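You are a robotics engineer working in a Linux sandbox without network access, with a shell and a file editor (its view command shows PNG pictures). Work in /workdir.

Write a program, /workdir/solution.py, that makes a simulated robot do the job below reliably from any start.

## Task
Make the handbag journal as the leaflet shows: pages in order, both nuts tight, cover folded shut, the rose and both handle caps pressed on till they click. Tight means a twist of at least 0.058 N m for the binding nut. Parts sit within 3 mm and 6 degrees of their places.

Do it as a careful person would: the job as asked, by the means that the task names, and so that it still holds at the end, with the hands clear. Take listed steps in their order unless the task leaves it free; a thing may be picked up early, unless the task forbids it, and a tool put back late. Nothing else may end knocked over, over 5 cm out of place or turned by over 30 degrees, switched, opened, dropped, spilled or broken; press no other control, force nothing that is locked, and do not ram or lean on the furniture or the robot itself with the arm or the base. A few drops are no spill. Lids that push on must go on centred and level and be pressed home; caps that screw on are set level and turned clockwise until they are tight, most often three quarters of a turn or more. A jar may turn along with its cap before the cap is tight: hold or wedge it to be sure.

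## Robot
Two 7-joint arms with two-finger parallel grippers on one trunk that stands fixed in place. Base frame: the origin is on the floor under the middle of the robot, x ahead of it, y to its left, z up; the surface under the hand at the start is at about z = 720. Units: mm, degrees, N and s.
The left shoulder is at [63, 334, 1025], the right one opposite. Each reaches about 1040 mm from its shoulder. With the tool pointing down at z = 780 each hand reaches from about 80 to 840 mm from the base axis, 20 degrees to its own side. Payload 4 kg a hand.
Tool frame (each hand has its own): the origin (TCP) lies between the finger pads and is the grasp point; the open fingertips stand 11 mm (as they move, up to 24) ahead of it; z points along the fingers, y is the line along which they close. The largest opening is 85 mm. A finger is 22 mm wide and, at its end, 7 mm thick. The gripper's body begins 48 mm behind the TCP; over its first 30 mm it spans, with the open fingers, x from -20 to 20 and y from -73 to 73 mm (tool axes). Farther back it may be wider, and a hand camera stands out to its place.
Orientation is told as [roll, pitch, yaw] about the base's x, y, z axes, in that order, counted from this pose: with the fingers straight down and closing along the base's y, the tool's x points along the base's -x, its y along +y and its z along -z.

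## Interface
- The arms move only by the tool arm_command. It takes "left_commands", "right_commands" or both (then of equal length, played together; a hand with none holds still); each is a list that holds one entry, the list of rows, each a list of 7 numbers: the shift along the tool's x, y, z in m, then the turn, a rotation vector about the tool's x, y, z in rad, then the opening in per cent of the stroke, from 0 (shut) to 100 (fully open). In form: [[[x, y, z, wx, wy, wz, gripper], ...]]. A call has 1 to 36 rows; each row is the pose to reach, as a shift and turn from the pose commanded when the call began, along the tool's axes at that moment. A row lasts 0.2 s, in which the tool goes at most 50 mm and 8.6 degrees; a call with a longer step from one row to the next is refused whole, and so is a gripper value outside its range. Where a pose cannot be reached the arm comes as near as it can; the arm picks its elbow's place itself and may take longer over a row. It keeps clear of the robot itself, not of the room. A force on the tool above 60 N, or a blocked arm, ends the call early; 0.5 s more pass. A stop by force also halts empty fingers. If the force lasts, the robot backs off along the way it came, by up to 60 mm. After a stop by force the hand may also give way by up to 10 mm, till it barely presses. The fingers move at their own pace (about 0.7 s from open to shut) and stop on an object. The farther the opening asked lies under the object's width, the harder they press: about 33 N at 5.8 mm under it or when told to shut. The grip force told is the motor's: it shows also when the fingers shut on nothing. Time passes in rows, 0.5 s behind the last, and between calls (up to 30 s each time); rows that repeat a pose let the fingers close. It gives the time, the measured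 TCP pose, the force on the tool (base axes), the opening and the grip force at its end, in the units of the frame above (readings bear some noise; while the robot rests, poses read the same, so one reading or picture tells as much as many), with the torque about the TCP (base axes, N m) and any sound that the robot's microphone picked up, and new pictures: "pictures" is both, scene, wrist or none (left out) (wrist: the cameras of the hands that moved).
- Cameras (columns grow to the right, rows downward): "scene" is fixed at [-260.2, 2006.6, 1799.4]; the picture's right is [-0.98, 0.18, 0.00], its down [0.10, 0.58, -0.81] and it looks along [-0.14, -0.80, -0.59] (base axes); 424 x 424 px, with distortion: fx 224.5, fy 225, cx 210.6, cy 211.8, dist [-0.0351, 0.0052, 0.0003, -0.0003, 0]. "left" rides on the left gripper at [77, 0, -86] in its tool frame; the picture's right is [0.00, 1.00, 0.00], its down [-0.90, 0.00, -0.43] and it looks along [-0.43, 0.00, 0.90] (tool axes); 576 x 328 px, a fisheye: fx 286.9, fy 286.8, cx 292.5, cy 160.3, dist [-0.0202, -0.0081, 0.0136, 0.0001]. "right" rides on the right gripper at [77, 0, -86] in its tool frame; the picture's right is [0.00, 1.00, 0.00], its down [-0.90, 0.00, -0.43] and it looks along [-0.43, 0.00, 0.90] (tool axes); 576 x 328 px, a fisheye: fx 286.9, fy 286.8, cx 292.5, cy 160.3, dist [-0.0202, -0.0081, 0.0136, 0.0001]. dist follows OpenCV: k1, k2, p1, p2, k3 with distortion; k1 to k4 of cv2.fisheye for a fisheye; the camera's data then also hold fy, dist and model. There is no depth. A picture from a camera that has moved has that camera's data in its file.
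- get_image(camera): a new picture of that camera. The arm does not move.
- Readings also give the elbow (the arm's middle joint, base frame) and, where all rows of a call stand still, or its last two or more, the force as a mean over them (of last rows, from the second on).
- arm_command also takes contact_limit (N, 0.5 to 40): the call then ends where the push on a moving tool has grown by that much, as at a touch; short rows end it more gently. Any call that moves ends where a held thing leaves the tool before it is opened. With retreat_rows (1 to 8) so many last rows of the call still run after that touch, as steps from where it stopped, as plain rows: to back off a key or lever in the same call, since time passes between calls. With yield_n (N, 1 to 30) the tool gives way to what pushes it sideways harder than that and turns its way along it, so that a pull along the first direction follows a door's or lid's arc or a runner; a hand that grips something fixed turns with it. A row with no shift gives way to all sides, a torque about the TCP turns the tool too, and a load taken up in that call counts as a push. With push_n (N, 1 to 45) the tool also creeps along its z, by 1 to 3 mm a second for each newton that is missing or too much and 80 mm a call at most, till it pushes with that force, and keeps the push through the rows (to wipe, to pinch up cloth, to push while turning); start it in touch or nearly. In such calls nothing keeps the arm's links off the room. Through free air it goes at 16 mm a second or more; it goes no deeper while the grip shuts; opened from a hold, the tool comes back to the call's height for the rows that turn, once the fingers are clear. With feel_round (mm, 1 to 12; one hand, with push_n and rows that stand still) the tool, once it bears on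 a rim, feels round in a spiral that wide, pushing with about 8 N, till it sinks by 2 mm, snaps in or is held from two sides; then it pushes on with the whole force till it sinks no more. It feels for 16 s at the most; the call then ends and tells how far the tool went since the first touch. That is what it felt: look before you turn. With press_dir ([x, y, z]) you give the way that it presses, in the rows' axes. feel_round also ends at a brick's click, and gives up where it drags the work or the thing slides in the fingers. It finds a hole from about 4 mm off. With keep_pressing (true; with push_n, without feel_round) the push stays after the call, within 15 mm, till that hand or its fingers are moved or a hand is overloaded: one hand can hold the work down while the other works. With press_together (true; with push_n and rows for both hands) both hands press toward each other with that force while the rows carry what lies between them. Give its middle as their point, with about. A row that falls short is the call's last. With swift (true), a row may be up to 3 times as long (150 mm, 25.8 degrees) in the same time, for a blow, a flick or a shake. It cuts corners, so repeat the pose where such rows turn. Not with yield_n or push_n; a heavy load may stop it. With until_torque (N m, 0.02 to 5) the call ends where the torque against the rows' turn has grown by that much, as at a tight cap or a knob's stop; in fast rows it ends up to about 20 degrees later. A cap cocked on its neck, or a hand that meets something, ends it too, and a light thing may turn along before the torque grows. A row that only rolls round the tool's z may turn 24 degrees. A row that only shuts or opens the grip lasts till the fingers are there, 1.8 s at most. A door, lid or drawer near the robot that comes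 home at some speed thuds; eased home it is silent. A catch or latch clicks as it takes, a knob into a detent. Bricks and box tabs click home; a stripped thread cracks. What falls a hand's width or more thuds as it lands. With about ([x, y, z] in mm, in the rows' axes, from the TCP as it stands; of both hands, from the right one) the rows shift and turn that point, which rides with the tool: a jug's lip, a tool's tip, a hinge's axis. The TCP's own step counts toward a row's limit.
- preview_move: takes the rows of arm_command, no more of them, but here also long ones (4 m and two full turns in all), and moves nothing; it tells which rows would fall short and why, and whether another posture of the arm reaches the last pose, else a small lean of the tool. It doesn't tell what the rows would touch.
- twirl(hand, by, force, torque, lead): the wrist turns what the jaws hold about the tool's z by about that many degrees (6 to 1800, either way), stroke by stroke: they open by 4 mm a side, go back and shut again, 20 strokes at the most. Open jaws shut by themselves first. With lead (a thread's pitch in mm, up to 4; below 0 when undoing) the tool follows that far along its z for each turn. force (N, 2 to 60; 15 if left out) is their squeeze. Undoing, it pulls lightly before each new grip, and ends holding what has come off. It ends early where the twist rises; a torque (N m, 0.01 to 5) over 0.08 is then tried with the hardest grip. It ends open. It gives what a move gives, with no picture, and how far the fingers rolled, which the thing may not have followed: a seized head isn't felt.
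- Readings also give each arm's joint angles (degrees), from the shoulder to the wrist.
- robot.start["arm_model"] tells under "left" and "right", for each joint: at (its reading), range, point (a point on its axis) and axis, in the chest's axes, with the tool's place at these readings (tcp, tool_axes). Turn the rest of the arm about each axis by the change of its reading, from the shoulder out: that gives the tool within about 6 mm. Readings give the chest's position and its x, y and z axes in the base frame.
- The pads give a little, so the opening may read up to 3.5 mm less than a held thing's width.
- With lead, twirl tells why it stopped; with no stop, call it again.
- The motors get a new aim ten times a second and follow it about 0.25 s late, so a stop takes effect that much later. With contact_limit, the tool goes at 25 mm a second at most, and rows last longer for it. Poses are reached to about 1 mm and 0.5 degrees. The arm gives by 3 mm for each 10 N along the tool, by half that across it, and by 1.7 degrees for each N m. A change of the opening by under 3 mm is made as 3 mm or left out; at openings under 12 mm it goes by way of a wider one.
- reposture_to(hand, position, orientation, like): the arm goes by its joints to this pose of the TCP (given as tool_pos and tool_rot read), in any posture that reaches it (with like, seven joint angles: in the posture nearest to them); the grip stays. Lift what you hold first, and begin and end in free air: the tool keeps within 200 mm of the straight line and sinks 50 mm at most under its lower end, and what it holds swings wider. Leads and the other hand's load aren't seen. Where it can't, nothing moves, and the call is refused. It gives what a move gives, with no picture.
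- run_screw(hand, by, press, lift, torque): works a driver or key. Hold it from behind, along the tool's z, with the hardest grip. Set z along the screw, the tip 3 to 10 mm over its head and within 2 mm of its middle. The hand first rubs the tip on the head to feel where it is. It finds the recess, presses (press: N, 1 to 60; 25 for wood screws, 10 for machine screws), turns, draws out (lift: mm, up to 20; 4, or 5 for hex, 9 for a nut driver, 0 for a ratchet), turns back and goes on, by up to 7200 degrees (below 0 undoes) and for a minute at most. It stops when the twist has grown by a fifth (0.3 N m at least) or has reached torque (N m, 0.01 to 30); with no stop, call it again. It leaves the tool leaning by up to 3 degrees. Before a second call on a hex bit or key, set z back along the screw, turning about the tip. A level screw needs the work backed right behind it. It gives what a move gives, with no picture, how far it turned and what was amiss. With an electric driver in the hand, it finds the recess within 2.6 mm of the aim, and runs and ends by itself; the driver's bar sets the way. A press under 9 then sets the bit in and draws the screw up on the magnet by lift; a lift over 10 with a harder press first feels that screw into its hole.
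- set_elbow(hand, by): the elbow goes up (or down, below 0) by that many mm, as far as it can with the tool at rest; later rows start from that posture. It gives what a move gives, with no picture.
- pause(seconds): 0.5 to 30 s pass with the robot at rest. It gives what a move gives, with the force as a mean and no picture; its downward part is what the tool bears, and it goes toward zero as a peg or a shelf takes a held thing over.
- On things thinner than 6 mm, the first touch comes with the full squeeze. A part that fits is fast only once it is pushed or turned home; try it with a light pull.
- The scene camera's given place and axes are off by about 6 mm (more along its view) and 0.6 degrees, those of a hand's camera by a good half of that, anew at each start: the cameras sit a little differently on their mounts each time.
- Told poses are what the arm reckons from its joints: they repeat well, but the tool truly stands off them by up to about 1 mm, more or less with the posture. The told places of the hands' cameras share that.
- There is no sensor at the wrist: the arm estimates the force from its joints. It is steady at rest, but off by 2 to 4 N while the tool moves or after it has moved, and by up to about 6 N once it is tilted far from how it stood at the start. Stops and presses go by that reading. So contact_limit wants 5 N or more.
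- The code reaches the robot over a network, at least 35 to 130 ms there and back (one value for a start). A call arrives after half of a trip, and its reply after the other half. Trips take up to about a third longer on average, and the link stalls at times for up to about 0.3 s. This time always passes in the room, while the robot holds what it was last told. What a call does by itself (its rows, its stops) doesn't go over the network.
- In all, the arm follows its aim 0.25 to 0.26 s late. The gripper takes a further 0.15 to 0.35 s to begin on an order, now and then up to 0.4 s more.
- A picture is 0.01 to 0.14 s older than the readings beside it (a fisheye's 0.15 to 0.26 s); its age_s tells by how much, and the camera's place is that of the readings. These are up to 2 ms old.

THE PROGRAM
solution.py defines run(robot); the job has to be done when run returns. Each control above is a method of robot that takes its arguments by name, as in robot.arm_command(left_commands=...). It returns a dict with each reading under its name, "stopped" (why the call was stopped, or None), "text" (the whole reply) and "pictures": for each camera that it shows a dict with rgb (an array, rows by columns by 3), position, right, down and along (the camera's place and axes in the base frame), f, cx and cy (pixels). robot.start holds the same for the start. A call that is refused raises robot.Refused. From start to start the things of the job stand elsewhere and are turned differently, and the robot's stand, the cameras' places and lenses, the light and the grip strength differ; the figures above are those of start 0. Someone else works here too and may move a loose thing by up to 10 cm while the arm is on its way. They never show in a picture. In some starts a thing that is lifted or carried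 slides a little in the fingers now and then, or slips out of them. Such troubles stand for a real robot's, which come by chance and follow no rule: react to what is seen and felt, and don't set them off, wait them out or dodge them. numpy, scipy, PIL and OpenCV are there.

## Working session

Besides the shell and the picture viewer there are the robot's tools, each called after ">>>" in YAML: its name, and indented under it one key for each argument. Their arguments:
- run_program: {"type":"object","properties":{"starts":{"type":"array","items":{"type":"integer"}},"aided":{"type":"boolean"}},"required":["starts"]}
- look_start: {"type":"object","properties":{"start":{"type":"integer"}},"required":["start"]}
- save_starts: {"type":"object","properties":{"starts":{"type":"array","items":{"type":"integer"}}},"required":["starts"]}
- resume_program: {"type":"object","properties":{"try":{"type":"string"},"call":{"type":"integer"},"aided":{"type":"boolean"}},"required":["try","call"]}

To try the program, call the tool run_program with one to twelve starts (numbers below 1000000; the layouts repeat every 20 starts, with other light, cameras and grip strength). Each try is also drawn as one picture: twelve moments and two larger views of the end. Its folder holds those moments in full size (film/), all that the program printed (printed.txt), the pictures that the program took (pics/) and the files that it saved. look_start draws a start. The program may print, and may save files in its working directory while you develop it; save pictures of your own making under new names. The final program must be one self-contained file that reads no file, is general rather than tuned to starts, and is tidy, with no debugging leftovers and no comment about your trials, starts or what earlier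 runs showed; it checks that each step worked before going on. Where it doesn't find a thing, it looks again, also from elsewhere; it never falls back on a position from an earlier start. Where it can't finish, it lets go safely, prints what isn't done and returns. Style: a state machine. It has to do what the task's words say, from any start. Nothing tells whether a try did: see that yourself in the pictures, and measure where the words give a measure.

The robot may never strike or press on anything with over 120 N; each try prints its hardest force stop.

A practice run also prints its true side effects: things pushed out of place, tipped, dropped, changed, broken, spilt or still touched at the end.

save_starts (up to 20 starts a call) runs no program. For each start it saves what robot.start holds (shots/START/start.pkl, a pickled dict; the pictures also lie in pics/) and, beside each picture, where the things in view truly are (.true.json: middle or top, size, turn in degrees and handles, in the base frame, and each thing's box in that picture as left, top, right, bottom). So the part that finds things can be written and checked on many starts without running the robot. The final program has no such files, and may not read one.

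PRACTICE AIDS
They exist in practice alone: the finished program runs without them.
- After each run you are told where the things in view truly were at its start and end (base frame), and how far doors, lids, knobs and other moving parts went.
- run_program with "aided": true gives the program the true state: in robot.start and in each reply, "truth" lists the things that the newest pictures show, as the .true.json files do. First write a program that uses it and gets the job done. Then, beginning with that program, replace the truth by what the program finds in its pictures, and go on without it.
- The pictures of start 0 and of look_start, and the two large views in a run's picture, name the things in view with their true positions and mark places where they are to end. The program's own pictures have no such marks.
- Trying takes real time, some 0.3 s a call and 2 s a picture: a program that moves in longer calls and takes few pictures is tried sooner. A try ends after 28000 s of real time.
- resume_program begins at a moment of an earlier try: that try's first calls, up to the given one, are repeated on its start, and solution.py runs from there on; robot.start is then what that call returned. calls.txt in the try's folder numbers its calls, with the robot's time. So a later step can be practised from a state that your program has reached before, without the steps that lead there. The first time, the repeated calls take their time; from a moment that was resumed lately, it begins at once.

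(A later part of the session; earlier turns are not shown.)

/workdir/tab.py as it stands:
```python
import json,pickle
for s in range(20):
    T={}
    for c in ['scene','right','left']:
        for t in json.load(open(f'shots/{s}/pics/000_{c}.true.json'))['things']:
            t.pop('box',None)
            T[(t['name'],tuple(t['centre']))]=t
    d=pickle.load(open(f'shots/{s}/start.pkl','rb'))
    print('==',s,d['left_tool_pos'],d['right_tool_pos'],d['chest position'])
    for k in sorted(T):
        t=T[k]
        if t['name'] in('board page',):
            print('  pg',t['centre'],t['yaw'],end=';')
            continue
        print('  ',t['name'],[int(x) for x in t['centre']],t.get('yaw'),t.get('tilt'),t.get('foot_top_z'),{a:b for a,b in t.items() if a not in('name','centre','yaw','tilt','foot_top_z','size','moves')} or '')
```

View /workdir/view/b.png

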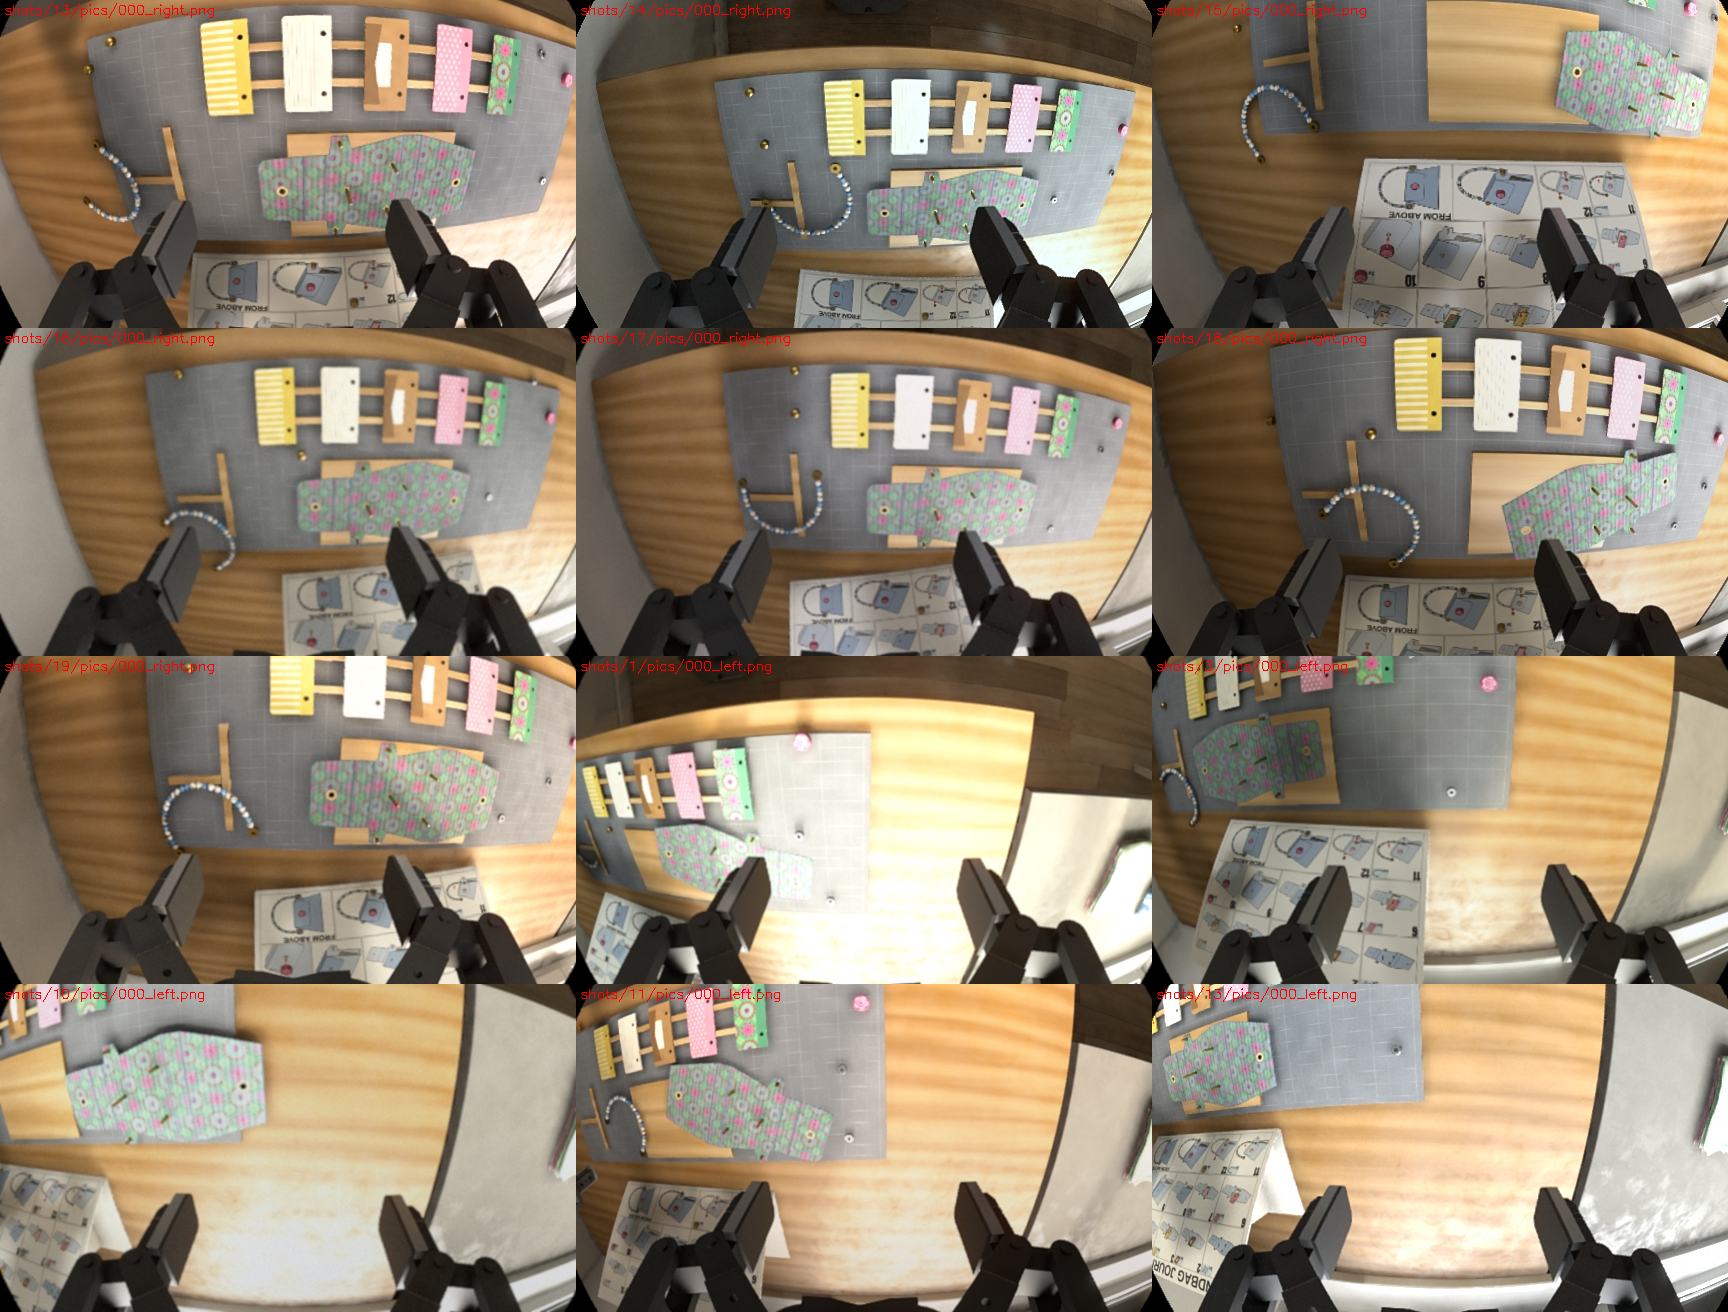

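```bash
cd /workdir; python3 tab.py | tail -n +121 | grep -E "==|cover \[|block|handle \[|nut|rose|cap \[" | sed 's/pg \[[^;]*;//g' | cut -c1-100; cat > base.py <<'E'
import numpy as np, cv2
from scipy.spatial.transform import Rotation as Rot
R0=np.diag([-1.,1.,-1.])
def rpy(r,p,y): return Rot.from_euler('xyz',[r,p,y],degrees=True).as_matrix()@R0
class Arm:
    def __init__(s,robot,name):
        s.robot,s.name=robot,name; s.read(robot.start); s.p,s.R=s.mp.copy(),s.mR.copy(); s.g=min(100,s.w/0.85)
    def read(s,r):
        s.r=r; n=s.name
        s.mp=np.array(r[n+'_tool_pos'],float); s.mR=rpy(*r[n+'_tool_rot']); s.w=r[n+'_width']
        s.F=np.array(r[n+'_wrist_force']); s.T=np.array(r[n+'_wrist_torque'])
    def rows(s,way,step=45,turn=8):
        out=[];p,R,g=s.p,s.R,s.g
        for (q,Q,h) in way:
            q=p if q is None else np.array(q,float); Q=R if Q is None else Q; h=g if h is None else h
            rv=Rot.from_matrix(R.T@Q).as_rotvec()
            n=max(1,int(np.ceil(max(np.linalg.norm(q-p)/step,np.degrees(np.linalg.norm(rv))/turn))))
            for k in range(1,n+1):
                out.append((p+(q-p)*k/n,R@Rot.from_rotvec(rv*k/n).as_matrix(),h))
            p,R,g=q,Q,h
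        return out
    def run(s,rows,**kw):
        while rows:
            part,rows=rows[:36],rows[36:]
            c=[[*(s.R.T@(p-s.p)/1000),*Rot.from_matrix(s.R.T@R).as_rotvec(),g] for p,R,g in part]
            k=dict(kw)
            if rows: k.pop('pictures',None)
            r=s.robot.arm_command(**{s.name+'_commands':[[list(map(float,x)) for x in c]]},**k)
            s.read(r); s.p,s.R,s.g=part[-1]
            if r['stopped']:
                s.p,s.R=s.mp.copy(),s.mR.copy(); break
        return r
    def go(s,p=None,R=None,g=None,step=45,turn=8,**kw):
        return s.run(s.rows([(p,R,g)],step,turn),**kw)
E
cat > mk.sh <<'E'
#!/bin/bash
cat "$@" > solution.py
E
chmod +x mk.sh
cat > e1.py <<'E'
def run(robot):
    L,Rr=Arm(robot,'left'),Arm(robot,'right')
    for y in (230,140,50):
      for (x,z,pit) in ((690,930,-25),(660,850,-25)):
        r=Rr.go([x,y-40,z],rpy(0,pit,0),pictures='wrist'); print(r['text'])
    print({k:v for k,v in r.items() if k not in('pictures','text')})
E
./mk.sh base.py e1.py
```

```text
== 10 [508.1, 450.6, 982.6] [454.9, -69.5, 1039.2] [0.0, 0.0, 1024.7]
   bead handle [513, -268, 735] 117.0 4 [723.0, 747.0] 
   binding nut [337, 349, 730] -21.0 0 [726.0, 734.0] 
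             handle cap [272, -325, 732] 144.0 0 [726.0, 738.0] 
   handle cap [315, -259, 732] 119.0 0 [726.0, 738.0] 
   journal cover [517, 242, 751] -88.0 5 [726.0, 776.0] 
   pressing block [499, -11, 730] -90.0 0 [726.0, 734.0] 
   rose button [347, 306, 732] -14.0 0 [726.0, 737.0] 
== 11 [476.9, 260.3, 1068.1] [529.1, -123.7, 978.7] [0.0, -0.0, 1024.9]
   bead handle [545, -259, 736] 145.0 4 [724.0, 748.0] 
   binding nut [478, 222, 730] 143.0 0 [726.0, 734.0] 
   binding nut [592, 230, 730] -149.0 0 [726.0, 734.0] 
             handle cap [314, -392, 726] -94.0 87 [718.0, 735.0] 
   handle cap [357, -437, 732] -165.0 0 [726.0, 738.0] 
   journal cover [552, 64, 749] 71.0 4 [726.0, 772.0] 
   pressing block [551, -104, 730] -88.0 0 [726.0, 734.0] 
   rose button [377, 251, 732] 136.0 0 [726.0, 737.0] 
== 12 [510.5, 394.1, 1034.6] [446.1, -112.8, 1072.7] [0.1, -0.0, 1024.9]
   bead handle [558, -201, 736] -133.0 4 [724.0, 747.0] 
   binding nut [486, 293, 730] 105.0 0 [726.0, 734.0] 
   binding nut [537, 264, 730] -71.0 0 [726.0, 734.0] 
             handle cap [364, -304, 732] -136.0 0 [726.0, 738.0] 
   handle cap [434, -154, 732] 49.0 0 [726.0, 738.0] 
   journal cover [549, 59, 753] -90.0 0 [734.0, 771.0] 
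   rose button [355, 370, 732] -109.0 0 [726.0, 737.0] 
== 13 [536.3, 538.1, 1036.2] [376.3, -1.1, 974.7] [-0.1, 0.1, 1024.7]
   bead handle [513, -286, 733] 55.0 6 [718.0, 749.0] 
   binding nut [282, 381, 730] -58.0 0 [726.0, 734.0] 
   binding nut [505, 471, 730] 74.0 0 [726.0, 734.0] 
             handle cap [289, -234, 732] 86.0 0 [726.0, 738.0] 
   handle cap [320, -278, 732] 34.0 0 [726.0, 738.0] 
   journal cover [501, 95, 753] -88.0 0 [734.0, 771.0] 
   rose button [312, 462, 732] -98.0 0 [726.0, 737.0] 
== 14 [423.1, 462.9, 1068.5] [376.0, -4.0, 1043.2] [-0.1, -0.3, 1024.9]
   bead handle [577, -96, 736] 27.0 5 [722.0, 749.0] 
   binding nut [520, 517, 730] -157.0 0 [726.0, 734.0] 
   binding nut [576, 360, 730] 166.0 0 [726.0, 734.0] 
             handle cap [379, -181, 732] -142.0 0 [726.0, 738.0] 
   handle cap [462, -166, 732] 159.0 0 [726.0, 738.0] 
   journal cover [584, 130, 753] -89.0 0 [734.0, 771.0] 
   rose button [421, 510, 732] 50.0 0 [726.0, 737.0] 
== 15 [498.0, 380.1, 1022.4] [534.6, -95.9, 1010.8] [-0.0, -0.0, 1024.7]
   bead handle [564, -372, 729] -155.0 3 [718.0, 740.0] 
   binding nut [356, 368, 730] 58.0 0 [726.0, 734.0] 
   handle cap [296, -322, 732] -172.0 0 [726.0, 738.0] 
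   handle cap [411, -419, 726] 102.0 0 [720.0, 732.0] 
   journal cover [510, 227, 746] 85.0 1 [726.0, 765.0] 
   pressing block [493, -5, 730] -90.0 0 [726.0, 734.0] 
   rose button [359, 297, 732] -90.0 0 [726.0, 737.0] 
== 16 [473.9, 266.3, 1009.1] [448.9, -101.4, 1054.5] [0.1, -0.1, 1024.7]
   bead handle [672, -263, 733] 130.0 8 [718.0, 748.0] 
   binding nut [350, 351, 727] 85.0 41 [719.0, 736.0] 
   binding nut [591, 284, 730] -130.0 0 [726.0, 734.0] 
             handle cap [384, -270, 732] 47.0 0 [726.0, 738.0] 
   handle cap [516, -88, 732] -79.0 0 [726.0, 738.0] 
   journal cover [601, 44, 753] -88.0 0 [734.0, 771.0] 
   rose button [414, 415, 732] -163.0 0 [726.0, 737.0] 
== 17 [506.0, 369.9, 1020.7] [442.8, -123.7, 1060.7] [-0.1, -0.0, 1025.0]
   bead handle [600, -264, 735] 6.0 5 [724.0, 746.0] 
   binding nut [478, 346, 730] -75.0 0 [726.0, 734.0] 
   binding nut [659, 263, 730] 100.0 0 [726.0, 734.0] 
             handle cap [378, -227, 732] 143.0 0 [726.0, 738.0] 
   handle cap [443, -230, 732] -173.0 0 [726.0, 738.0] 
   journal cover [607, 16, 753] -90.0 0 [734.0, 771.0] 
   rose button [418, 380, 732] 102.0 0 [726.0, 737.0] 
== 18 [521.9, 372.6, 969.4] [528.6, -126.6, 992.8] [-0.0, 0.2, 1024.8]
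   bead handle [667, -220, 735] 136.0 4 [723.0, 747.0] 
   binding nut [611, 369, 730] 34.0 0 [726.0, 734.0] 
   binding nut [695, 314, 730] -58.0 0 [726.0, 734.0] 
             handle cap [513, -370, 726] -175.0 87 [718.0, 735.0] 
   handle cap [540, -217, 732] 176.0 0 [726.0, 738.0] 
   journal cover [635, 137, 753] 108.0 0 [734.0, 771.0] 
   rose button [515, 373, 732] -138.0 0 [726.0, 737.0] 
== 19 [521.0, 428.1, 1064.4] [531.3, -113.6, 1011.1] [0.1, 0.0, 1024.9]
   bead handle [630, -251, 735] -161.0 4 [723.0, 748.0] 
   binding nut [554, 371, 730] 5.0 0 [726.0, 734.0] 
   binding nut [631, 258, 730] 72.0 0 [726.0, 734.0] 
             handle cap [378, -271, 732] 74.0 0 [726.0, 738.0] 
   handle cap [416, -250, 732] -107.0 0 [726.0, 738.0] 
   journal cover [596, 47, 753] -91.0 0 [734.0, 771.0] 
   pressing block [596, 64, 730] -91.0 0 [726.0, 734.0] 
   rose button [468, 433, 732] 99.0 0 [726.0, 737.0] 
```

>>> run_program:
  starts: [0]

```text
start 0: the program ran to its end; ended at 11 s after 6 calls; force stops 0; side effects: none; picture: runs/002_start0/film.png
truly, at the start (base frame, mm): journal cover middle [594.0, 155.0, 753.0], turned 91.0 degrees; board page middle [430.0, 55.0, 735.0], turned -88.0 degrees; board page middle [438.0, -130.0, 735.0], turned -88.0 degrees; board page middle [423.0, 239.0, 735.0], turned -88.0 degrees; board page middle [434.0, -38.0, 735.0], turned -88.0 degrees; board page middle [427.0, 147.0, 735.0], turned -88.0 degrees; bead handle middle [603.0, -210.0, 735.0], turned -134.0 degrees; binding nut middle [355.0, 300.0, 730.0], turned 81.0 degrees; binding nut middle [587.0, 418.0, 730.0], turned 59.0 degrees; rose button middle [547.0, 356.0, 732.0], turned 138.0 degrees; handle cap middle [439.0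, -237.0, 732.0], turned 16.0 degrees; handle cap middle [382.0, -252.0, 732.0], turned 133.0 degrees; page rest middle [431.0, 51.0, 730.0], turned -88.0 degrees; project board middle [525.0, 58.0, 723.0], turned -88.0 degrees; journal cover front panel middle [597.0, 32.0, 735.0], turned to -0.0 degrees (shut 90.0, open 0.0); handle rest middle [588.0, -255.0, 730.0], turned -88.0 degrees
truly, at the end (base frame, mm): journal cover middle [594.0, 155.0, 753.0], turned 91.0 degrees; board page middle [430.0, 55.0, 735.0], turned -88.0 degrees; board page middle [438.0, -130.0, 735.0], turned -88.0 degrees; board page middle [423.0, 239.0, 735.0], turned -88.0 degrees; board page middle [434.0, -38.0, 735.0], turned -88.0 degrees; board page middle [427.0, 147.0, 735.0], turned -88.0 degrees; bead handle middle [603.0, -210.0, 735.0], turned -134.0 degrees; binding nut middle [355.0, 300.0, 730.0], turned 81.0 degrees; binding nut middle [587.0, 418.0, 730.0], turned 59.0 degrees; rose button middle [547.0, 356.0, 732.0], turned 138.0 degrees; handle cap middle [439.0, -237.0, 732.0], turned 16.0 degrees; handle cap middle [382.0, -252.0, 732.0], turned 133.0 degrees; journal cover front panel middle [597.0, 32.0, 735.0], turned to -0.0 degrees (shut 90.0, open 0.0); pressing block middle [595.0, 57.0, 730.0], turned -88.0 degrees; journal cover spine middle [595.0, 91.0, 735.0], turned to -0.0 degrees (shut 90.0, open 0.0); project board middle [525.0, 58.0, 723.0], turned -88.0 degrees
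truly, parts that move: journal cover front panel turns from 90 (shut) to 0 (open) degrees: -0 at the start, -0 to -0 on the way, -0 at the end; journal cover top strip turns from 90 (shut) to 0 (open) degrees: -0.1 at the start, -0.1 to -0.1 on the way, -0.1 at the end; journal cover flap turns from 90 (shut) to 0 (open) degrees: -0 at the start, -0 to -0 on the way, -0 at the end; journal cover spine turns from 90 (shut) to 0 (open) degrees: -0 at the start, -0 to -0 on the way, -0 at the end
ight joints allow a turn about the tool's z of: [340.0, -60.0]
chest position: [-0.0, 0.1, 1024.8]
chest axes: [[1.0, 0.0, 0.0], [0.0, 1.0, 0.0], [0.0, 0.0, 1.0]]
time_s: 9.0
left_tool_pos: [461.5, 424.7, 1068.3]
left_tool_rot: [0.0, -0.1, 0.0]
left_wrist_force: [-1.4, 0.6, 1.0]
left_wrist_torque: [-0.06, -0.16, 0.0]
left_width: 85.3
left_gripper_force: 0.1
left_joint angles: [35.8, 25.0, 74.7, 87.6, -24.1, 85.7, -140.8]
left_elbow: [215.0, 231.1, 1403.9]
right_tool_pos: [682.5, 2.3, 932.0]
right_tool_rot: [0.3, -24.3, 0.0]
right_wrist_force: [1.2, -0.1, -0.3]
right_wrist_torque: [0.0, -0.02, -0.05]
right_width: 85.3
right_gripper_force: 0.1
right_joint angles: [28.9, 46.0, -10.0, 64.1, 26.2, 52.3, 132.5]
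right_elbow: [327.0, -188.9, 1318.1]
right joints allow a turn about the tool's z of: [350.0, -50.0]
chest position: [-0.0, 0.1, 1024.8]
chest axes: [[1.0, 0.0, 0.0], [0.0, 1.0, 0.0], [0.0, 0.0, 1.0]]
time_s: 10.7
left_tool_pos: [461.6, 424.7, 1068.3]
left_tool_rot: [0.0, -0.1, 0.0]
left_wrist_force: [-1.5, 0.3, 0.9]
left_wrist_torque: [-0.03, -0.18, 0.0]
left_width: 85.3
left_gripper_force: 0.0
left_joint angles: [35.8, 25.0, 74.7, 87.6, -24.1, 85.7, -140.8]
left_elbow: [215.0, 231.1, 1403.9]
right_tool_pos: [652.7, 1.0, 852.2]
right_tool_rot: [0.3, -24.3, -0.1]
right_wrist_force: [1.0, 0.3, 0.0]
right_wrist_torque: [-0.03, 0.16, -0.09]
right_width: 85.3
right_gripper_force: 0.0
right_joint angles: [32.4, 47.6, -5.2, 76.5, 28.3, 38.9, 125.2]
right_elbow: [325.1, -167.9, 1309.2]
right joints allow a turn about the tool's z of: [360.0, -70.0]
chest position: [-0.0, 0.1, 1024.8]
chest axes: [[1.0, 0.0, 0.0], [0.0, 1.0, 0.0], [0.0, 0.0, 1.0]]
{'stopped': None, 'time_s': 10.7, 'left_tool_pos': [461.6, 424.7, 1068.3], 'left_tool_rot': [0.0, -0.1, 0.0], 'left_wrist_force': [-1.5, 0.3, 0.9], 'left_wrist_torque': [-0.03, -0.18, 0.0], 'left_width': 85.3, 'left_gripper_force': 0.0, 'left_joint angles': [35.8, 25.0, 74.7, 87.6, -24.1, 85.7, -140.8], 'left_elbow': [215.0, 231.1, 1403.9], 'right_tool_pos': [652.7, 1.0, 852.2], 'right_tool_rot': [0.3, -24.3, -0.1], 'right_wrist_force': [1.0, 0.3, 0.0], 'right_wrist_torque': [-0.03, 0.16, -0.09], 'right_width': 85.3, 'right_gripper_force': 0.0, 'right_joint angles': [32.4, 47.6, -5.2, 76.5, 28.3, 38.9, 125.2], 'right_elbow': [325.1, -167.9, 1309.2], "right joints allow a turn about the tool's z of": [360.0, -70.0], 'chest position': [-0.0, 0.1, 1024.8], 'chest axes': [[1.0, 0.0, 0.0], [0.0, 1.0, 0.0], [0.0, 0.0, 1.0]]}
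```

```bash
cd /workdir; ls runs/002_start0 runs/002_start0/*/; cat runs/002_start0/calls.txt; grep -E "right_tool|time_s|allow|stop|short" runs/002_start0/printed.txt | head -30; python3 - <<'E'
import cv2,glob,numpy as np
fs=sorted(glob.glob('runs/002_start0/pics/*right.png'))[-6:]
ims=[cv2.resize(cv2.rotate(cv2.imread(f),cv2.ROTATE_180),None,fx=1.6,fy=1.6,interpolation=cv2.INTER_CUBIC) for f in fs]
cv2.imwrite('view/a.png',np.vstack([np.hstack(ims[i:i+2]) for i in (0,2,4)]))
E
```

```text
runs/002_start0:
calls.txt
film
film.png
pics
printed.txt
solution.py

runs/002_start0/film/:
00_0s.png
01_0s.png
02_0s.png
03_6s.png
04_6s.png
05_6s.png
06_6s.png
07_6s.png
08_6s.png
09_11s.png
10_11s.png
11_11s.png

runs/002_start0/pics/:
000_left.json
000_left.png
000_right.json
000_right.png
000_scene.json
000_scene.png
001_right.json
001_right.png
002_right.json
002_right.png
003_right.json
003_right.png
005_right.json
005_right.png
006_right.json
006_right.png
007_right.json
007_right.png
1 3.2 s arm_command
2 4.7 s arm_command
3 6.0 s arm_command
4 7.1 s arm_command
5 9.0 s arm_command
6 10.7 s arm_command
time_s: 3.2
right_tool_pos: [681.9, 181.2, 932.7]
right_tool_rot: [0.3, -24.4, 0.0]
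right hand out of reach, approached as far as the arm can: row 9 (row 9: joint 4 at its end (1 is at the shoulder); short by 12.0 mm and 1.0 degrees)
right joints allow a turn about the tool's z of: [310.0, -40.0]
time_s: 4.7
right_tool_pos: [652.9, 181.4, 856.2]
right_tool_rot: [0.5, -24.7, -0.1]
right joints allow a turn about the tool's z of: [320.0, -60.0]
time_s: 6.0
right_tool_pos: [682.5, 91.2, 932.3]
right_tool_rot: [0.4, -24.3, -0.1]
right joints allow a turn about the tool's z of: [340.0, -50.0]
time_s: 7.1
right_tool_pos: [651.6, 91.4, 852.4]
right_tool_rot: [0.3, -24.4, 0.0]
right joints allow a turn about the tool's z of: [340.0, -60.0]
time_s: 9.0
right_tool_pos: [682.5, 2.3, 932.0]
right_tool_rot: [0.3, -24.3, 0.0]
right joints allow a turn about the tool's z of: [350.0, -50.0]
time_s: 10.7
right_tool_pos: [652.7, 1.0, 852.2]
right_tool_rot: [0.3, -24.3, -0.1]
right joints allow a turn about the tool's z of: [360.0, -70.0]
{'stopped': None, 'time_s': 10.7, 'left_tool_pos': [461.6, 424.7, 1068.3], 'left_tool_rot': [0.0, -0.1, 0.0], 'left_wrist_force': [-1.5, 0.3, 0.9], 'left_wrist_torque': [-0.03, -0.18, 0.0], 'left_width': 85.3, 'left_gripper_force': 0.0, 'left_joint angles': [35.8, 25.0, 74.7, 87.6, -24.1, 85.7, -140.8], 'left_elbow': [215.0, 231.1, 1403.9], 'right_tool_pos': [652.7, 1.0, 852.2], 'right_tool_rot': [0.3, -24.3, -0.1], 'right_wrist_force': [1.0, 0.3, 0.0], 'right_wrist_torque': [-0.03, 0.16, -0.09], 'right_width': 85.3, 'right_gripper_force': 0.0, 'right_joint angles': [32.4, 47.6, -5.2, 76.5, 28.3, 38.9, 125.2], 'right_elbow': [325.1, -167.9, 1309.2], "right joints allow a turn about the tool's z of": [360.0, -70.0], 'chest position': [-0.0, 0.1, 1024.8], 'chest axes': [[1.0, 0.0, 0.0], [0.0, 1.0, 0.0], [0.0, 0.0, 1.0]]}
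```

View /workdir/view/a.png

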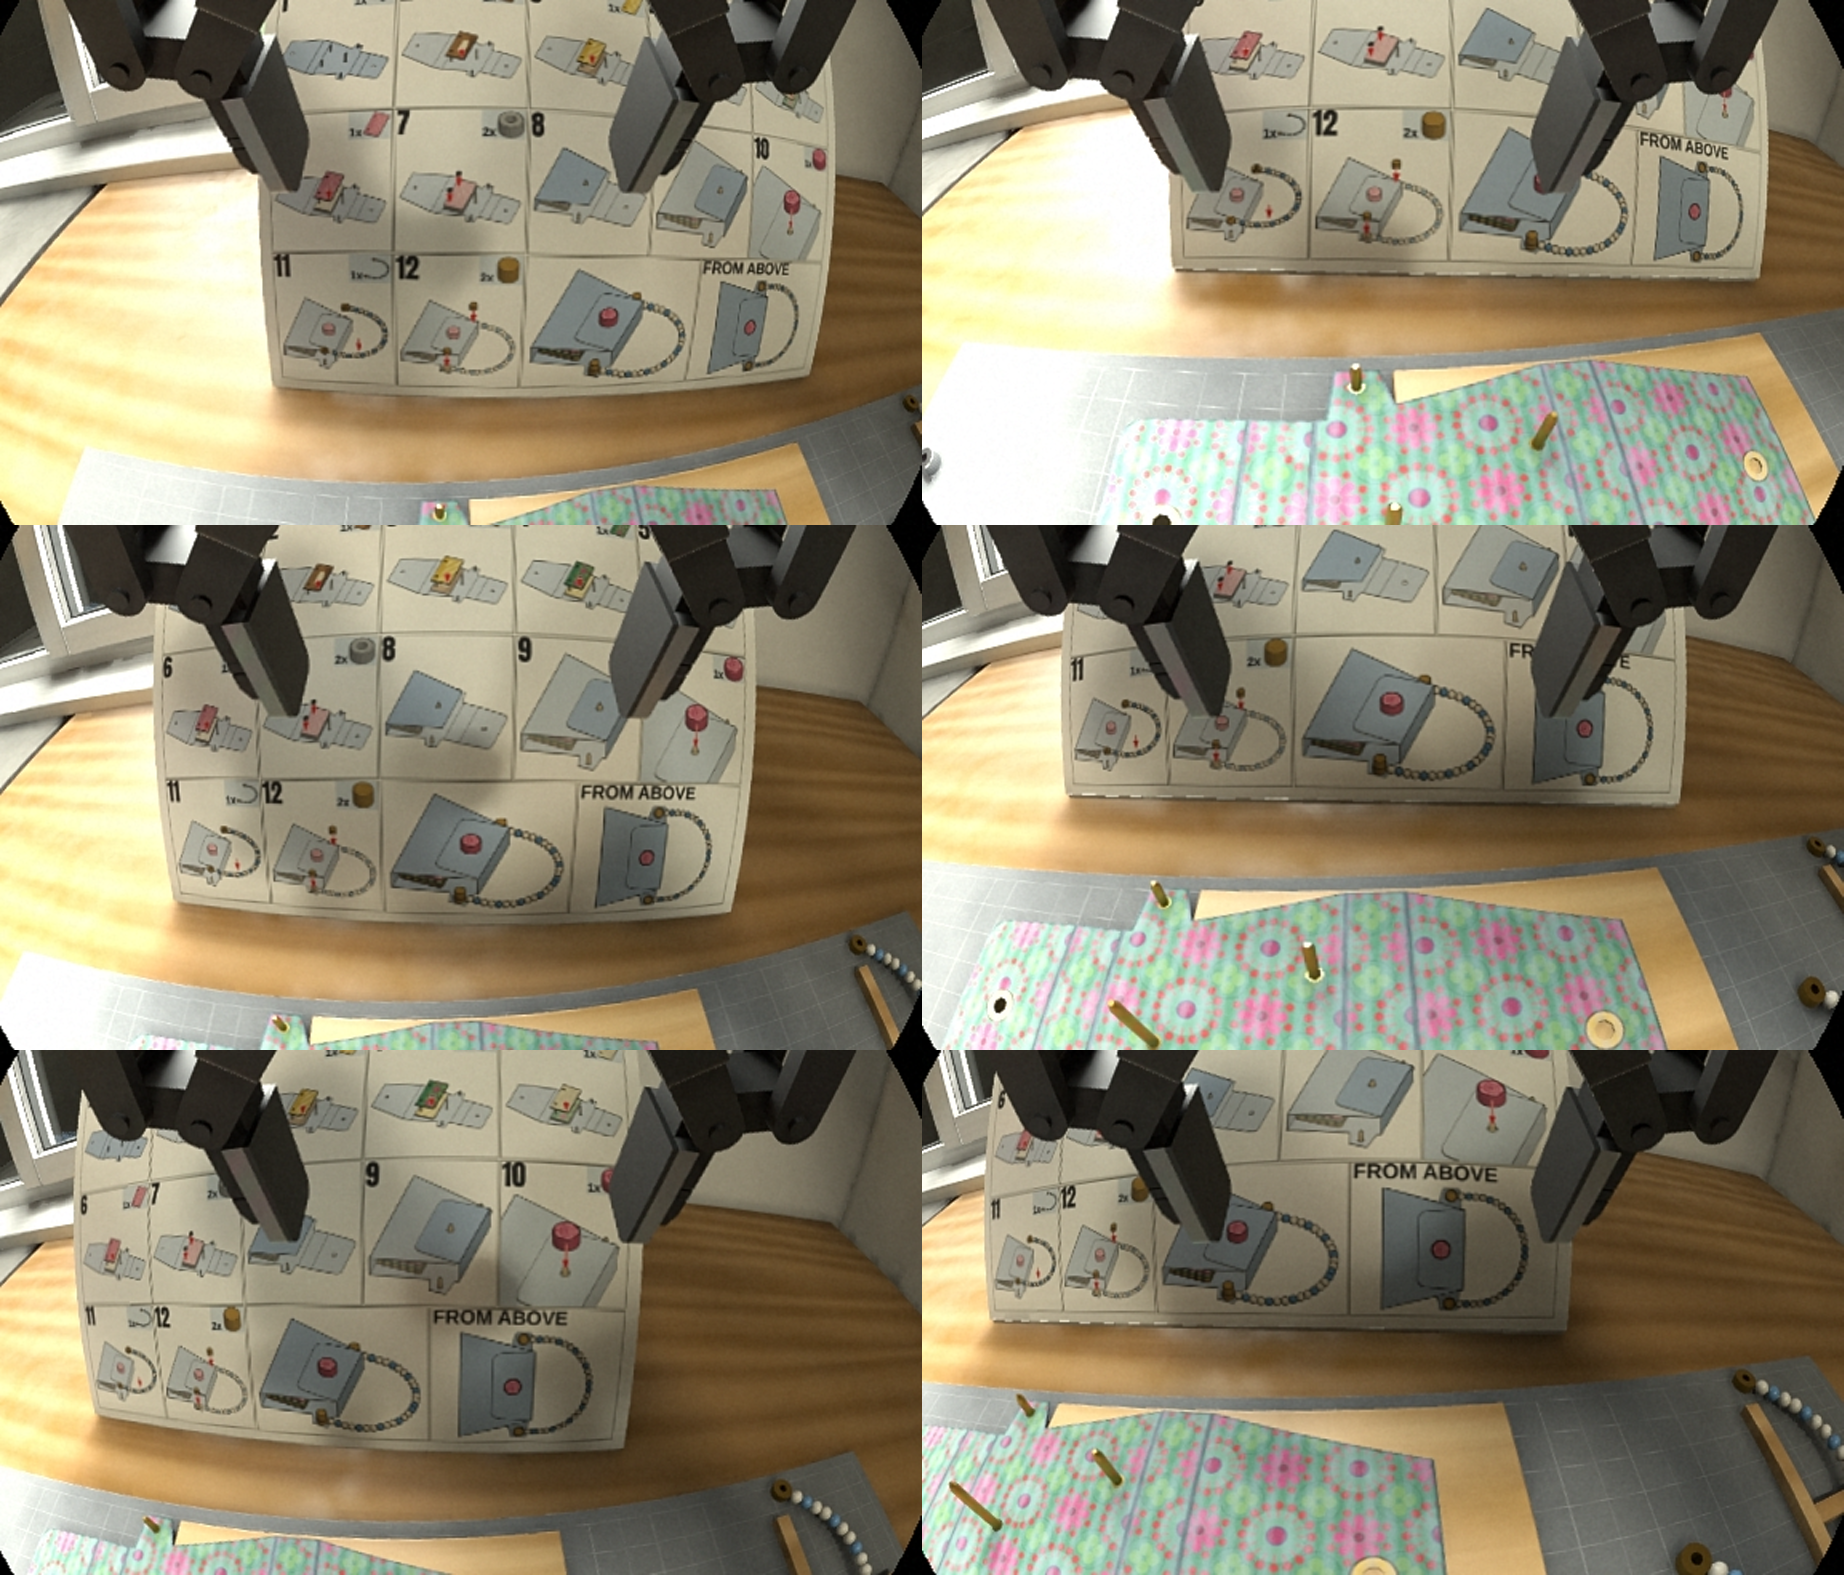

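```bash
cd /workdir; cat > e1.py <<'E'
def run(robot):
    L,Rr=Arm(robot,'left'),Arm(robot,'right')
    L.go([450,520,1060])
    for (x,y,z,pit) in ((600,80,960,-45),(700,140,950,-50),(700,20,950,-50)):
        r=Rr.go([x,y,z],rpy(0,pit,0),pictures='wrist'); print(Rr.mp,r['stopped'])
E
./mk.sh base.py e1.py
```

```text
(no output)
```

>>> run_program:
  starts: [0,3,4,6,20]

```text
start 0: the program ran to its end; ended at 7 s after 4 calls; force stops 0; side effects: none; picture: runs/003_start0/film.png
truly, at the start (base frame, mm): journal cover middle [594.0, 155.0, 753.0], turned 91.0 degrees; board page middle [430.0, 55.0, 735.0], turned -88.0 degrees; board page middle [438.0, -130.0, 735.0], turned -88.0 degrees; board page middle [423.0, 239.0, 735.0], turned -88.0 degrees; board page middle [434.0, -38.0, 735.0], turned -88.0 degrees; board page middle [427.0, 147.0, 735.0], turned -88.0 degrees; bead handle middle [603.0, -210.0, 735.0], turned -134.0 degrees; binding nut middle [355.0, 300.0, 730.0], turned 81.0 degrees; binding nut middle [587.0, 418.0, 730.0], turned 59.0 degrees; rose button middle [547.0, 356.0, 732.0], turned 138.0 degrees; handle cap middle [439.0, -237.0, 732.0], turned 16.0 degrees; handle cap middle [382.0, -252.0, 732.0], turned 133.0 degrees; page rest middle [431.0, 51.0, 730.0], turned -88.0 degrees; project board middle [525.0, 58.0, 723.0], turned -88.0 degrees; journal cover front panel middle [597.0, 32.0, 735.0], turned to -0.0 degrees (shut 90.0, open 0.0); handle rest middle [588.0, -255.0, 730.0], turned -88.0 degrees
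truly, at the end (base frame, mm): journal cover middle [594.0, 155.0, 753.0], turned 91.0 degrees; board page middle [430.0, 55.0, 735.0], turned -88.0 degrees; board page middle [438.0, -130.0, 735.0], turned -88.0 degrees; board page middle [423.0, 239.0, 735.0], turned -88.0 degrees; board page middle [434.0, -38.0, 735.0], turned -88.0 degrees; board page middle [427.0, 147.0, 735.0], turned -88.0 degrees; bead handle middle [603.0, -210.0, 735.0], turned -134.0 degrees; binding nut middle [355.0, 300.0, 730.0], turned 81.0 degrees; binding nut middle [587.0, 418.0, 730.0], turned 59.0 degrees; rose button middle [547.0, 356.0, 732.0], turned 138.0 degrees; handle cap middle [439.0, -237.0, 732.0], turned 16.0 degrees; handle cap middle [382.0, -252.0, 732.0], turned 133.0 degrees; handbag journal leaflet middle [841.0, 98.0, 853.0], turned -91.0 degrees; journal cover front panel middle [597.0, 32.0, 735.0], turned to -0.0 degrees (shut 90.0, open 0.0); pressing block middle [595.0, 57.0, 730.0], turned -88.0 degrees; journal cover spine middle [595.0, 91.0, 735.0], turned to -0.0 degrees (shut 90.0, open 0.0)
truly, parts that move: journal cover front panel turns from 90 (shut) to 0 (open) degrees: -0 at the start, -0 to -0 on the way, -0 at the end; journal cover spine turns from 90 (shut) to 0 (open) degrees: -0 at the start, -0 to -0 on the way, -0 at the end; journal cover top strip turns from 90 (shut) to 0 (open) degrees: -0.1 at the start, -0.1 to -0.1 on the way, -0.1 at the end
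[599.2  80.1 959.5] None
[699.9 140.4 950.4] None
[700.3  21.  949.5] None

start 3: the program ran to its end; ended at 6 s after 4 calls; force stops 0; side effects: none; picture: runs/003_start3/film.png
truly, at the start (base frame, mm): journal cover middle [494.0, 73.0, 753.0], turned 93.0 degrees; board page middle [337.0, 118.0, 735.0], turned -90.0 degrees; board page middle [336.0, -67.0, 735.0], turned -90.0 degrees; board page middle [338.0, 303.0, 735.0], turned -90.0 degrees; board page middle [337.0, 25.0, 735.0], turned -90.0 degrees; board page middle [337.0, 210.0, 735.0], turned -90.0 degrees; bead handle middle [546.0, -192.0, 734.0], turned 120.0 degrees; binding nut middle [351.0, 355.0, 730.0], turned -61.0 degrees; binding nut middle [565.0, 413.0, 730.0], turned -40.0 degrees; rose button middle [396.0, 466.0, 732.0], turned 75.0 degrees; handle cap middle [344.0, -192.0, 732.0], turned -135.0 degrees; handle cap middle [289.0, -219.0, 732.0], turned -174.0 degrees; journal cover front panel middle [500.0, -50.0, 734.0], turned to -0.1 degrees (shut 90.0, open 0.0); journal cover spine middle [497.0, 9.0, 735.0], turned to -0.0 degrees (shut 90.0, open 0.0); handle rest middle [481.0, -199.0, 730.0], turned -90.0 degrees; pressing block middle [502.0, 113.0, 730.0], turned -90.0 degrees
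truly, at the end (base frame, mm): journal cover middle [494.0, 73.0, 753.0], turned 93.0 degrees; board page middle [337.0, 118.0, 735.0], turned -90.0 degrees; board page middle [336.0, -67.0, 735.0], turned -90.0 degrees; board page middle [338.0, 303.0, 735.0], turned -90.0 degrees; board page middle [337.0, 25.0, 735.0], turned -90.0 degrees; board page middle [337.0, 210.0, 735.0], turned -90.0 degrees; bead handle middle [546.0, -192.0, 734.0], turned 120.0 degrees; binding nut middle [351.0, 355.0, 730.0], turned -61.0 degrees; binding nut middle [565.0, 413.0, 730.0], turned -40.0 degrees; rose button middle [396.0, 466.0, 732.0], turned 75.0 degrees; handle cap middle [344.0, -192.0, 732.0], turned -135.0 degrees; handle cap middle [289.0, -219.0, 732.0], turned -174.0 degrees; handbag journal leaflet middle [722.0, 162.0, 853.0], turned -93.0 degrees; journal cover spine middle [497.0, 9.0, 735.0], turned to -0.0 degrees (shut 90.0, open 0.0); journal cover front panel middle [500.0, -50.0, 734.0], turned to -0.1 degrees (shut 90.0, open 0.0); pressing block middle [502.0, 113.0, 730.0], turned -90.0 degrees
truly, parts that move: journal cover front panel turns from 90 (shut) to 0 (open) degrees: -0.1 at the start, -0.1 to -0.1 on the way, -0.1 at the end; journal cover spine turns from 90 (shut) to 0 (open) degrees: -0 at the start, -0 to -0 on the way, -0 at the end; journal cover top strip turns from 90 (shut) to 0 (open) degrees: 0 at the start, 0 to 0 on the way, 0 at the end; journal cover flap turns from 90 (shut) to 0 (open) degrees: 0 at the start, 0 to 0 on the way, 0 at the end
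[599.3  79.9 960.1] None
[700.6 139.4 949.8] None
[699.5  19.9 950.9] None

start 4: the program ran to its end; ended at 7 s after 4 calls; force stops 0; side effects: none; picture: runs/003_start4/film.png
truly, at the start (base frame, mm): journal cover middle [554.0, 60.0, 753.0], turned -91.0 degrees; board page middle [389.0, 83.0, 735.0], turned -91.0 degrees; board page middle [387.0, -102.0, 735.0], turned -91.0 degrees; board page middle [392.0, 268.0, 735.0], turned -91.0 degrees; board page middle [388.0, -10.0, 735.0], turned -91.0 degrees; board page middle [390.0, 175.0, 735.0], turned -91.0 degrees; bead handle middle [561.0, -229.0, 736.0], turned -151.0 degrees; binding nut middle [425.0, 364.0, 730.0], turned 59.0 degrees; binding nut middle [577.0, 252.0, 730.0], turned 157.0 degrees; rose button middle [387.0, 410.0, 732.0], turned 40.0 degrees; handle cap middle [415.0, -282.0, 732.0], turned 89.0 degrees; handle cap middle [372.0, -302.0, 732.0], turned 54.0 degrees; journal cover flap middle [552.0, -47.0, 735.0], turned to -0.0 degrees (shut 90.0, open 0.0); journal cover top strip middle [553.0, -5.0, 735.0], turned to -0.0 degrees (shut 90.0, open 0.0); page rest middle [389.0, 79.0, 730.0], turned -91.0 degrees; project board middle [484.0, 82.0, 723.0], turned -91.0 degrees
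truly, at the end (base frame, mm): journal cover middle [554.0, 60.0, 753.0], turned -91.0 degrees; board page middle [389.0, 83.0, 735.0], turned -91.0 degrees; board page middle [387.0, -102.0, 735.0], turned -91.0 degrees; board page middle [392.0, 268.0, 735.0], turned -91.0 degrees; board page middle [388.0, -10.0, 735.0], turned -91.0 degrees; board page middle [390.0, 175.0, 735.0], turned -91.0 degrees; bead handle middle [561.0, -229.0, 736.0], turned -151.0 degrees; binding nut middle [425.0, 364.0, 730.0], turned 59.0 degrees; binding nut middle [577.0, 252.0, 730.0], turned 157.0 degrees; rose button middle [387.0, 410.0, 732.0], turned 40.0 degrees; handle cap middle [415.0, -282.0, 732.0], turned 89.0 degrees; handle cap middle [372.0, -302.0, 732.0], turned 54.0 degrees; handbag journal leaflet middle [803.0, 84.0, 853.0], turned -81.0 degrees; journal cover top strip middle [553.0, -5.0, 735.0], turned to -0.0 degrees (shut 90.0, open 0.0); journal cover flap middle [552.0, -47.0, 735.0], turned to -0.0 degrees (shut 90.0, open 0.0); pressing block middle [554.0, 76.0, 730.0], turned -91.0 degrees
truly, parts that move: journal cover flap turns from 90 (shut) to 0 (open) degrees: -0 at the start, -0 to -0 on the way, -0 at the end; journal cover top strip turns from 90 (shut) to 0 (open) degrees: -0 at the start, -0 to -0 on the way, -0 at the end; journal cover spine turns from 90 (shut) to 0 (open) degrees: 0 at the start, 0 to 0 on the way, 0 at the end; journal cover front panel turns from 90 (shut) to 0 (open) degrees: -0 at the start, -0 to -0 on the way, -0 at the end
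[600.3  78.5 960.4] None
[700.6 138.4 949.2] None
[699.6  20.1 949.4] None

start 6: the program ran to its end; ended at 9 s after 4 calls; force stops 0; side effects: none; picture: runs/003_start6/film.png
truly, at the start (base frame, mm): journal cover middle [512.0, 49.0, 753.0], turned -90.0 degrees; board page middle [347.0, 70.0, 735.0], turned -90.0 degrees; board page middle [347.0, -115.0, 735.0], turned -90.0 degrees; board page middle [347.0, 255.0, 735.0], turned -90.0 degrees; board page middle [347.0, -22.0, 735.0], turned -90.0 degrees; board page middle [347.0, 163.0, 735.0], turned -90.0 degrees; bead handle middle [492.0, -233.0, 738.0], turned -90.0 degrees; binding nut middle [339.0, 335.0, 730.0], turned 73.0 degrees; binding nut middle [590.0, 316.0, 730.0], turned -96.0 degrees; rose button middle [308.0, 392.0, 732.0], turned 0.0 degrees; handle cap middle [263.0, -363.0, 726.0], turned -38.0 degrees; handle cap middle [294.0, -292.0, 732.0], turned 83.0 degrees; journal cover flap middle [512.0, -58.0, 735.0], turned to -0.0 degrees (shut 90.0, open 0.0); journal cover top strip middle [512.0, -16.0, 735.0], turned to -0.0 degrees (shut 90.0, open 0.0); journal cover front panel middle [512.0, 172.0, 735.0], turned to -0.0 degrees (shut 90.0, open 0.0); handle rest middle [492.0, -246.0, 730.0], turned -90.0 degrees
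truly, at the end (base frame, mm): journal cover middle [512.0, 49.0, 753.0], turned -90.0 degrees; board page middle [347.0, 70.0, 735.0], turned -90.0 degrees; board page middle [347.0, -115.0, 735.0], turned -90.0 degrees; board page middle [347.0, 255.0, 735.0], turned -90.0 degrees; board page middle [347.0, -22.0, 735.0], turned -90.0 degrees; board page middle [347.0, 163.0, 735.0], turned -90.0 degrees; bead handle middle [492.0, -233.0, 738.0], turned -90.0 degrees; binding nut middle [339.0, 335.0, 730.0], turned 73.0 degrees; binding nut middle [590.0, 316.0, 730.0], turned -96.0 degrees; rose button middle [308.0, 392.0, 732.0], turned 0.0 degrees; handbag journal leaflet middle [749.0, -25.0, 853.0], turned -90.0 degrees; journal cover top strip middle [512.0, -16.0, 735.0], turned to -0.0 degrees (shut 90.0, open 0.0); pressing block middle [512.0, 66.0, 730.0], turned -90.0 degrees; journal cover flap middle [512.0, -58.0, 735.0], turned to -0.0 degrees (shut 90.0, open 0.0); journal cover spine middle [512.0, 113.0, 735.0], turned to 0.0 degrees (shut 90.0, open 0.0); journal cover front panel middle [512.0, 172.0, 735.0], turned to -0.0 degrees (shut 90.0, open 0.0)
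truly, parts that move: journal cover flap turns from 90 (shut) to 0 (open) degrees: -0 at the start, -0 to -0 on the way, -0 at the end; journal cover top strip turns from 90 (shut) to 0 (open) degrees: -0 at the start, -0 to -0 on the way, -0 at the end; journal cover front panel turns from 90 (shut) to 0 (open) degrees: -0 at the start, -0 to -0 on the way, -0 at the end; journal cover spine turns from 90 (shut) to 0 (open) degrees: 0 at the start, 0 to 0 on the way, 0 at the end
[600.8  79.2 960.1] None
[699.6 141.  950.5] None
[700.1  21.1 949.1] None

start 20: the program ran to its end; ended at 6 s after 4 calls; force stops 0; side effects: none; picture: runs/003_start20/film.png
truly, at the start (base frame, mm): journal cover middle [594.0, 155.0, 753.0], turned 91.0 degrees; board page middle [430.0, 54.0, 735.0], turned -88.0 degrees; board page middle [438.0, -130.0, 735.0], turned -88.0 degrees; board page middle [423.0, 239.0, 735.0], turned -88.0 degrees; board page middle [434.0, -38.0, 735.0], turned -88.0 degrees; board page middle [427.0, 147.0, 735.0], turned -88.0 degrees; bead handle middle [603.0, -210.0, 735.0], turned -134.0 degrees; binding nut middle [355.0, 300.0, 730.0], turned 81.0 degrees; binding nut middle [587.0, 418.0, 730.0], turned 59.0 degrees; rose button middle [547.0, 356.0, 732.0], turned 138.0 degrees; handle cap middle [439.0, -237.0, 732.0], turned 16.0 degrees; handle cap middle [382.0, -252.0, 732.0], turned 133.0 degrees; journal cover flap middle [591.0, 262.0, 734.0], turned to -0.0 degrees (shut 90.0, open 0.0); journal cover top strip middle [592.0, 220.0, 735.0], turned to -0.1 degrees (shut 90.0, open 0.0); page rest middle [431.0, 50.0, 730.0], turned -88.0 degrees; handle rest middle [588.0, -256.0, 730.0], turned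 -88.0 degrees
truly, at the end (base frame, mm): journal cover middle [594.0, 155.0, 753.0], turned 91.0 degrees; board page middle [430.0, 54.0, 735.0], turned -88.0 degrees; board page middle [438.0, -130.0, 735.0], turned -88.0 degrees; board page middle [423.0, 239.0, 735.0], turned -88.0 degrees; board page middle [434.0, -38.0, 735.0], turned -88.0 degrees; board page middle [427.0, 147.0, 735.0], turned -88.0 degrees; bead handle middle [603.0, -210.0, 735.0], turned -134.0 degrees; binding nut middle [355.0, 300.0, 730.0], turned 81.0 degrees; binding nut middle [587.0, 418.0, 730.0], turned 59.0 degrees; rose button middle [547.0, 356.0, 732.0], turned 138.0 degrees; handle cap middle [439.0, -237.0, 732.0], turned 16.0 degrees; handle cap middle [382.0, -252.0, 732.0], turned 133.0 degrees; handbag journal leaflet middle [841.0, 98.0, 853.0], turned -92.0 degrees; journal cover front panel middle [597.0, 32.0, 735.0], turned to -0.0 degrees (shut 90.0, open 0.0); pressing block middle [595.0, 56.0, 730.0], turned -88.0 degrees; journal cover spine middle [595.0, 91.0, 735.0], turned to -0.0 degrees (shut 90.0, open 0.0)
truly, parts that move: journal cover flap turns from 90 (shut) to 0 (open) degrees: -0 at the start, -0 to -0 on the way, -0 at the end; journal cover top strip turns from 90 (shut) to 0 (open) degrees: -0.1 at the start, -0.1 to -0.1 on the way, -0.1 at the end; journal cover front panel turns from 90 (shut) to 0 (open) degrees: -0 at the start, -0 to -0 on the way, -0 at the end; journal cover spine turns from 90 (shut) to 0 (open) degrees: -0 at the start, -0 to -0 on the way, -0 at the end
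[599.8  79.6 960.3] None
[700.  140.2 950.1] None
[699.3  19.5 949.9] None
```

```bash
cd /workdir; python3 - <<'E'
import cv2,glob,numpy as np
ims=[]
for s,k in ((0,1),(0,2),(3,0),(4,0),(6,0),(20,1)):
    fs=sorted(glob.glob(f'runs/003_start{s}/pics/*right.png'))[-3:]
    ims.append(cv2.resize(cv2.rotate(cv2.imread(fs[k]),cv2.ROTATE_180),None,fx=1.6,fy=1.6,interpolation=cv2.INTER_CUBIC))
cv2.imwrite('view/a.png',np.vstack([np.hstack(ims[i:i+2]) for i in (0,2,4)]))
E
```

```text
(no output)
```

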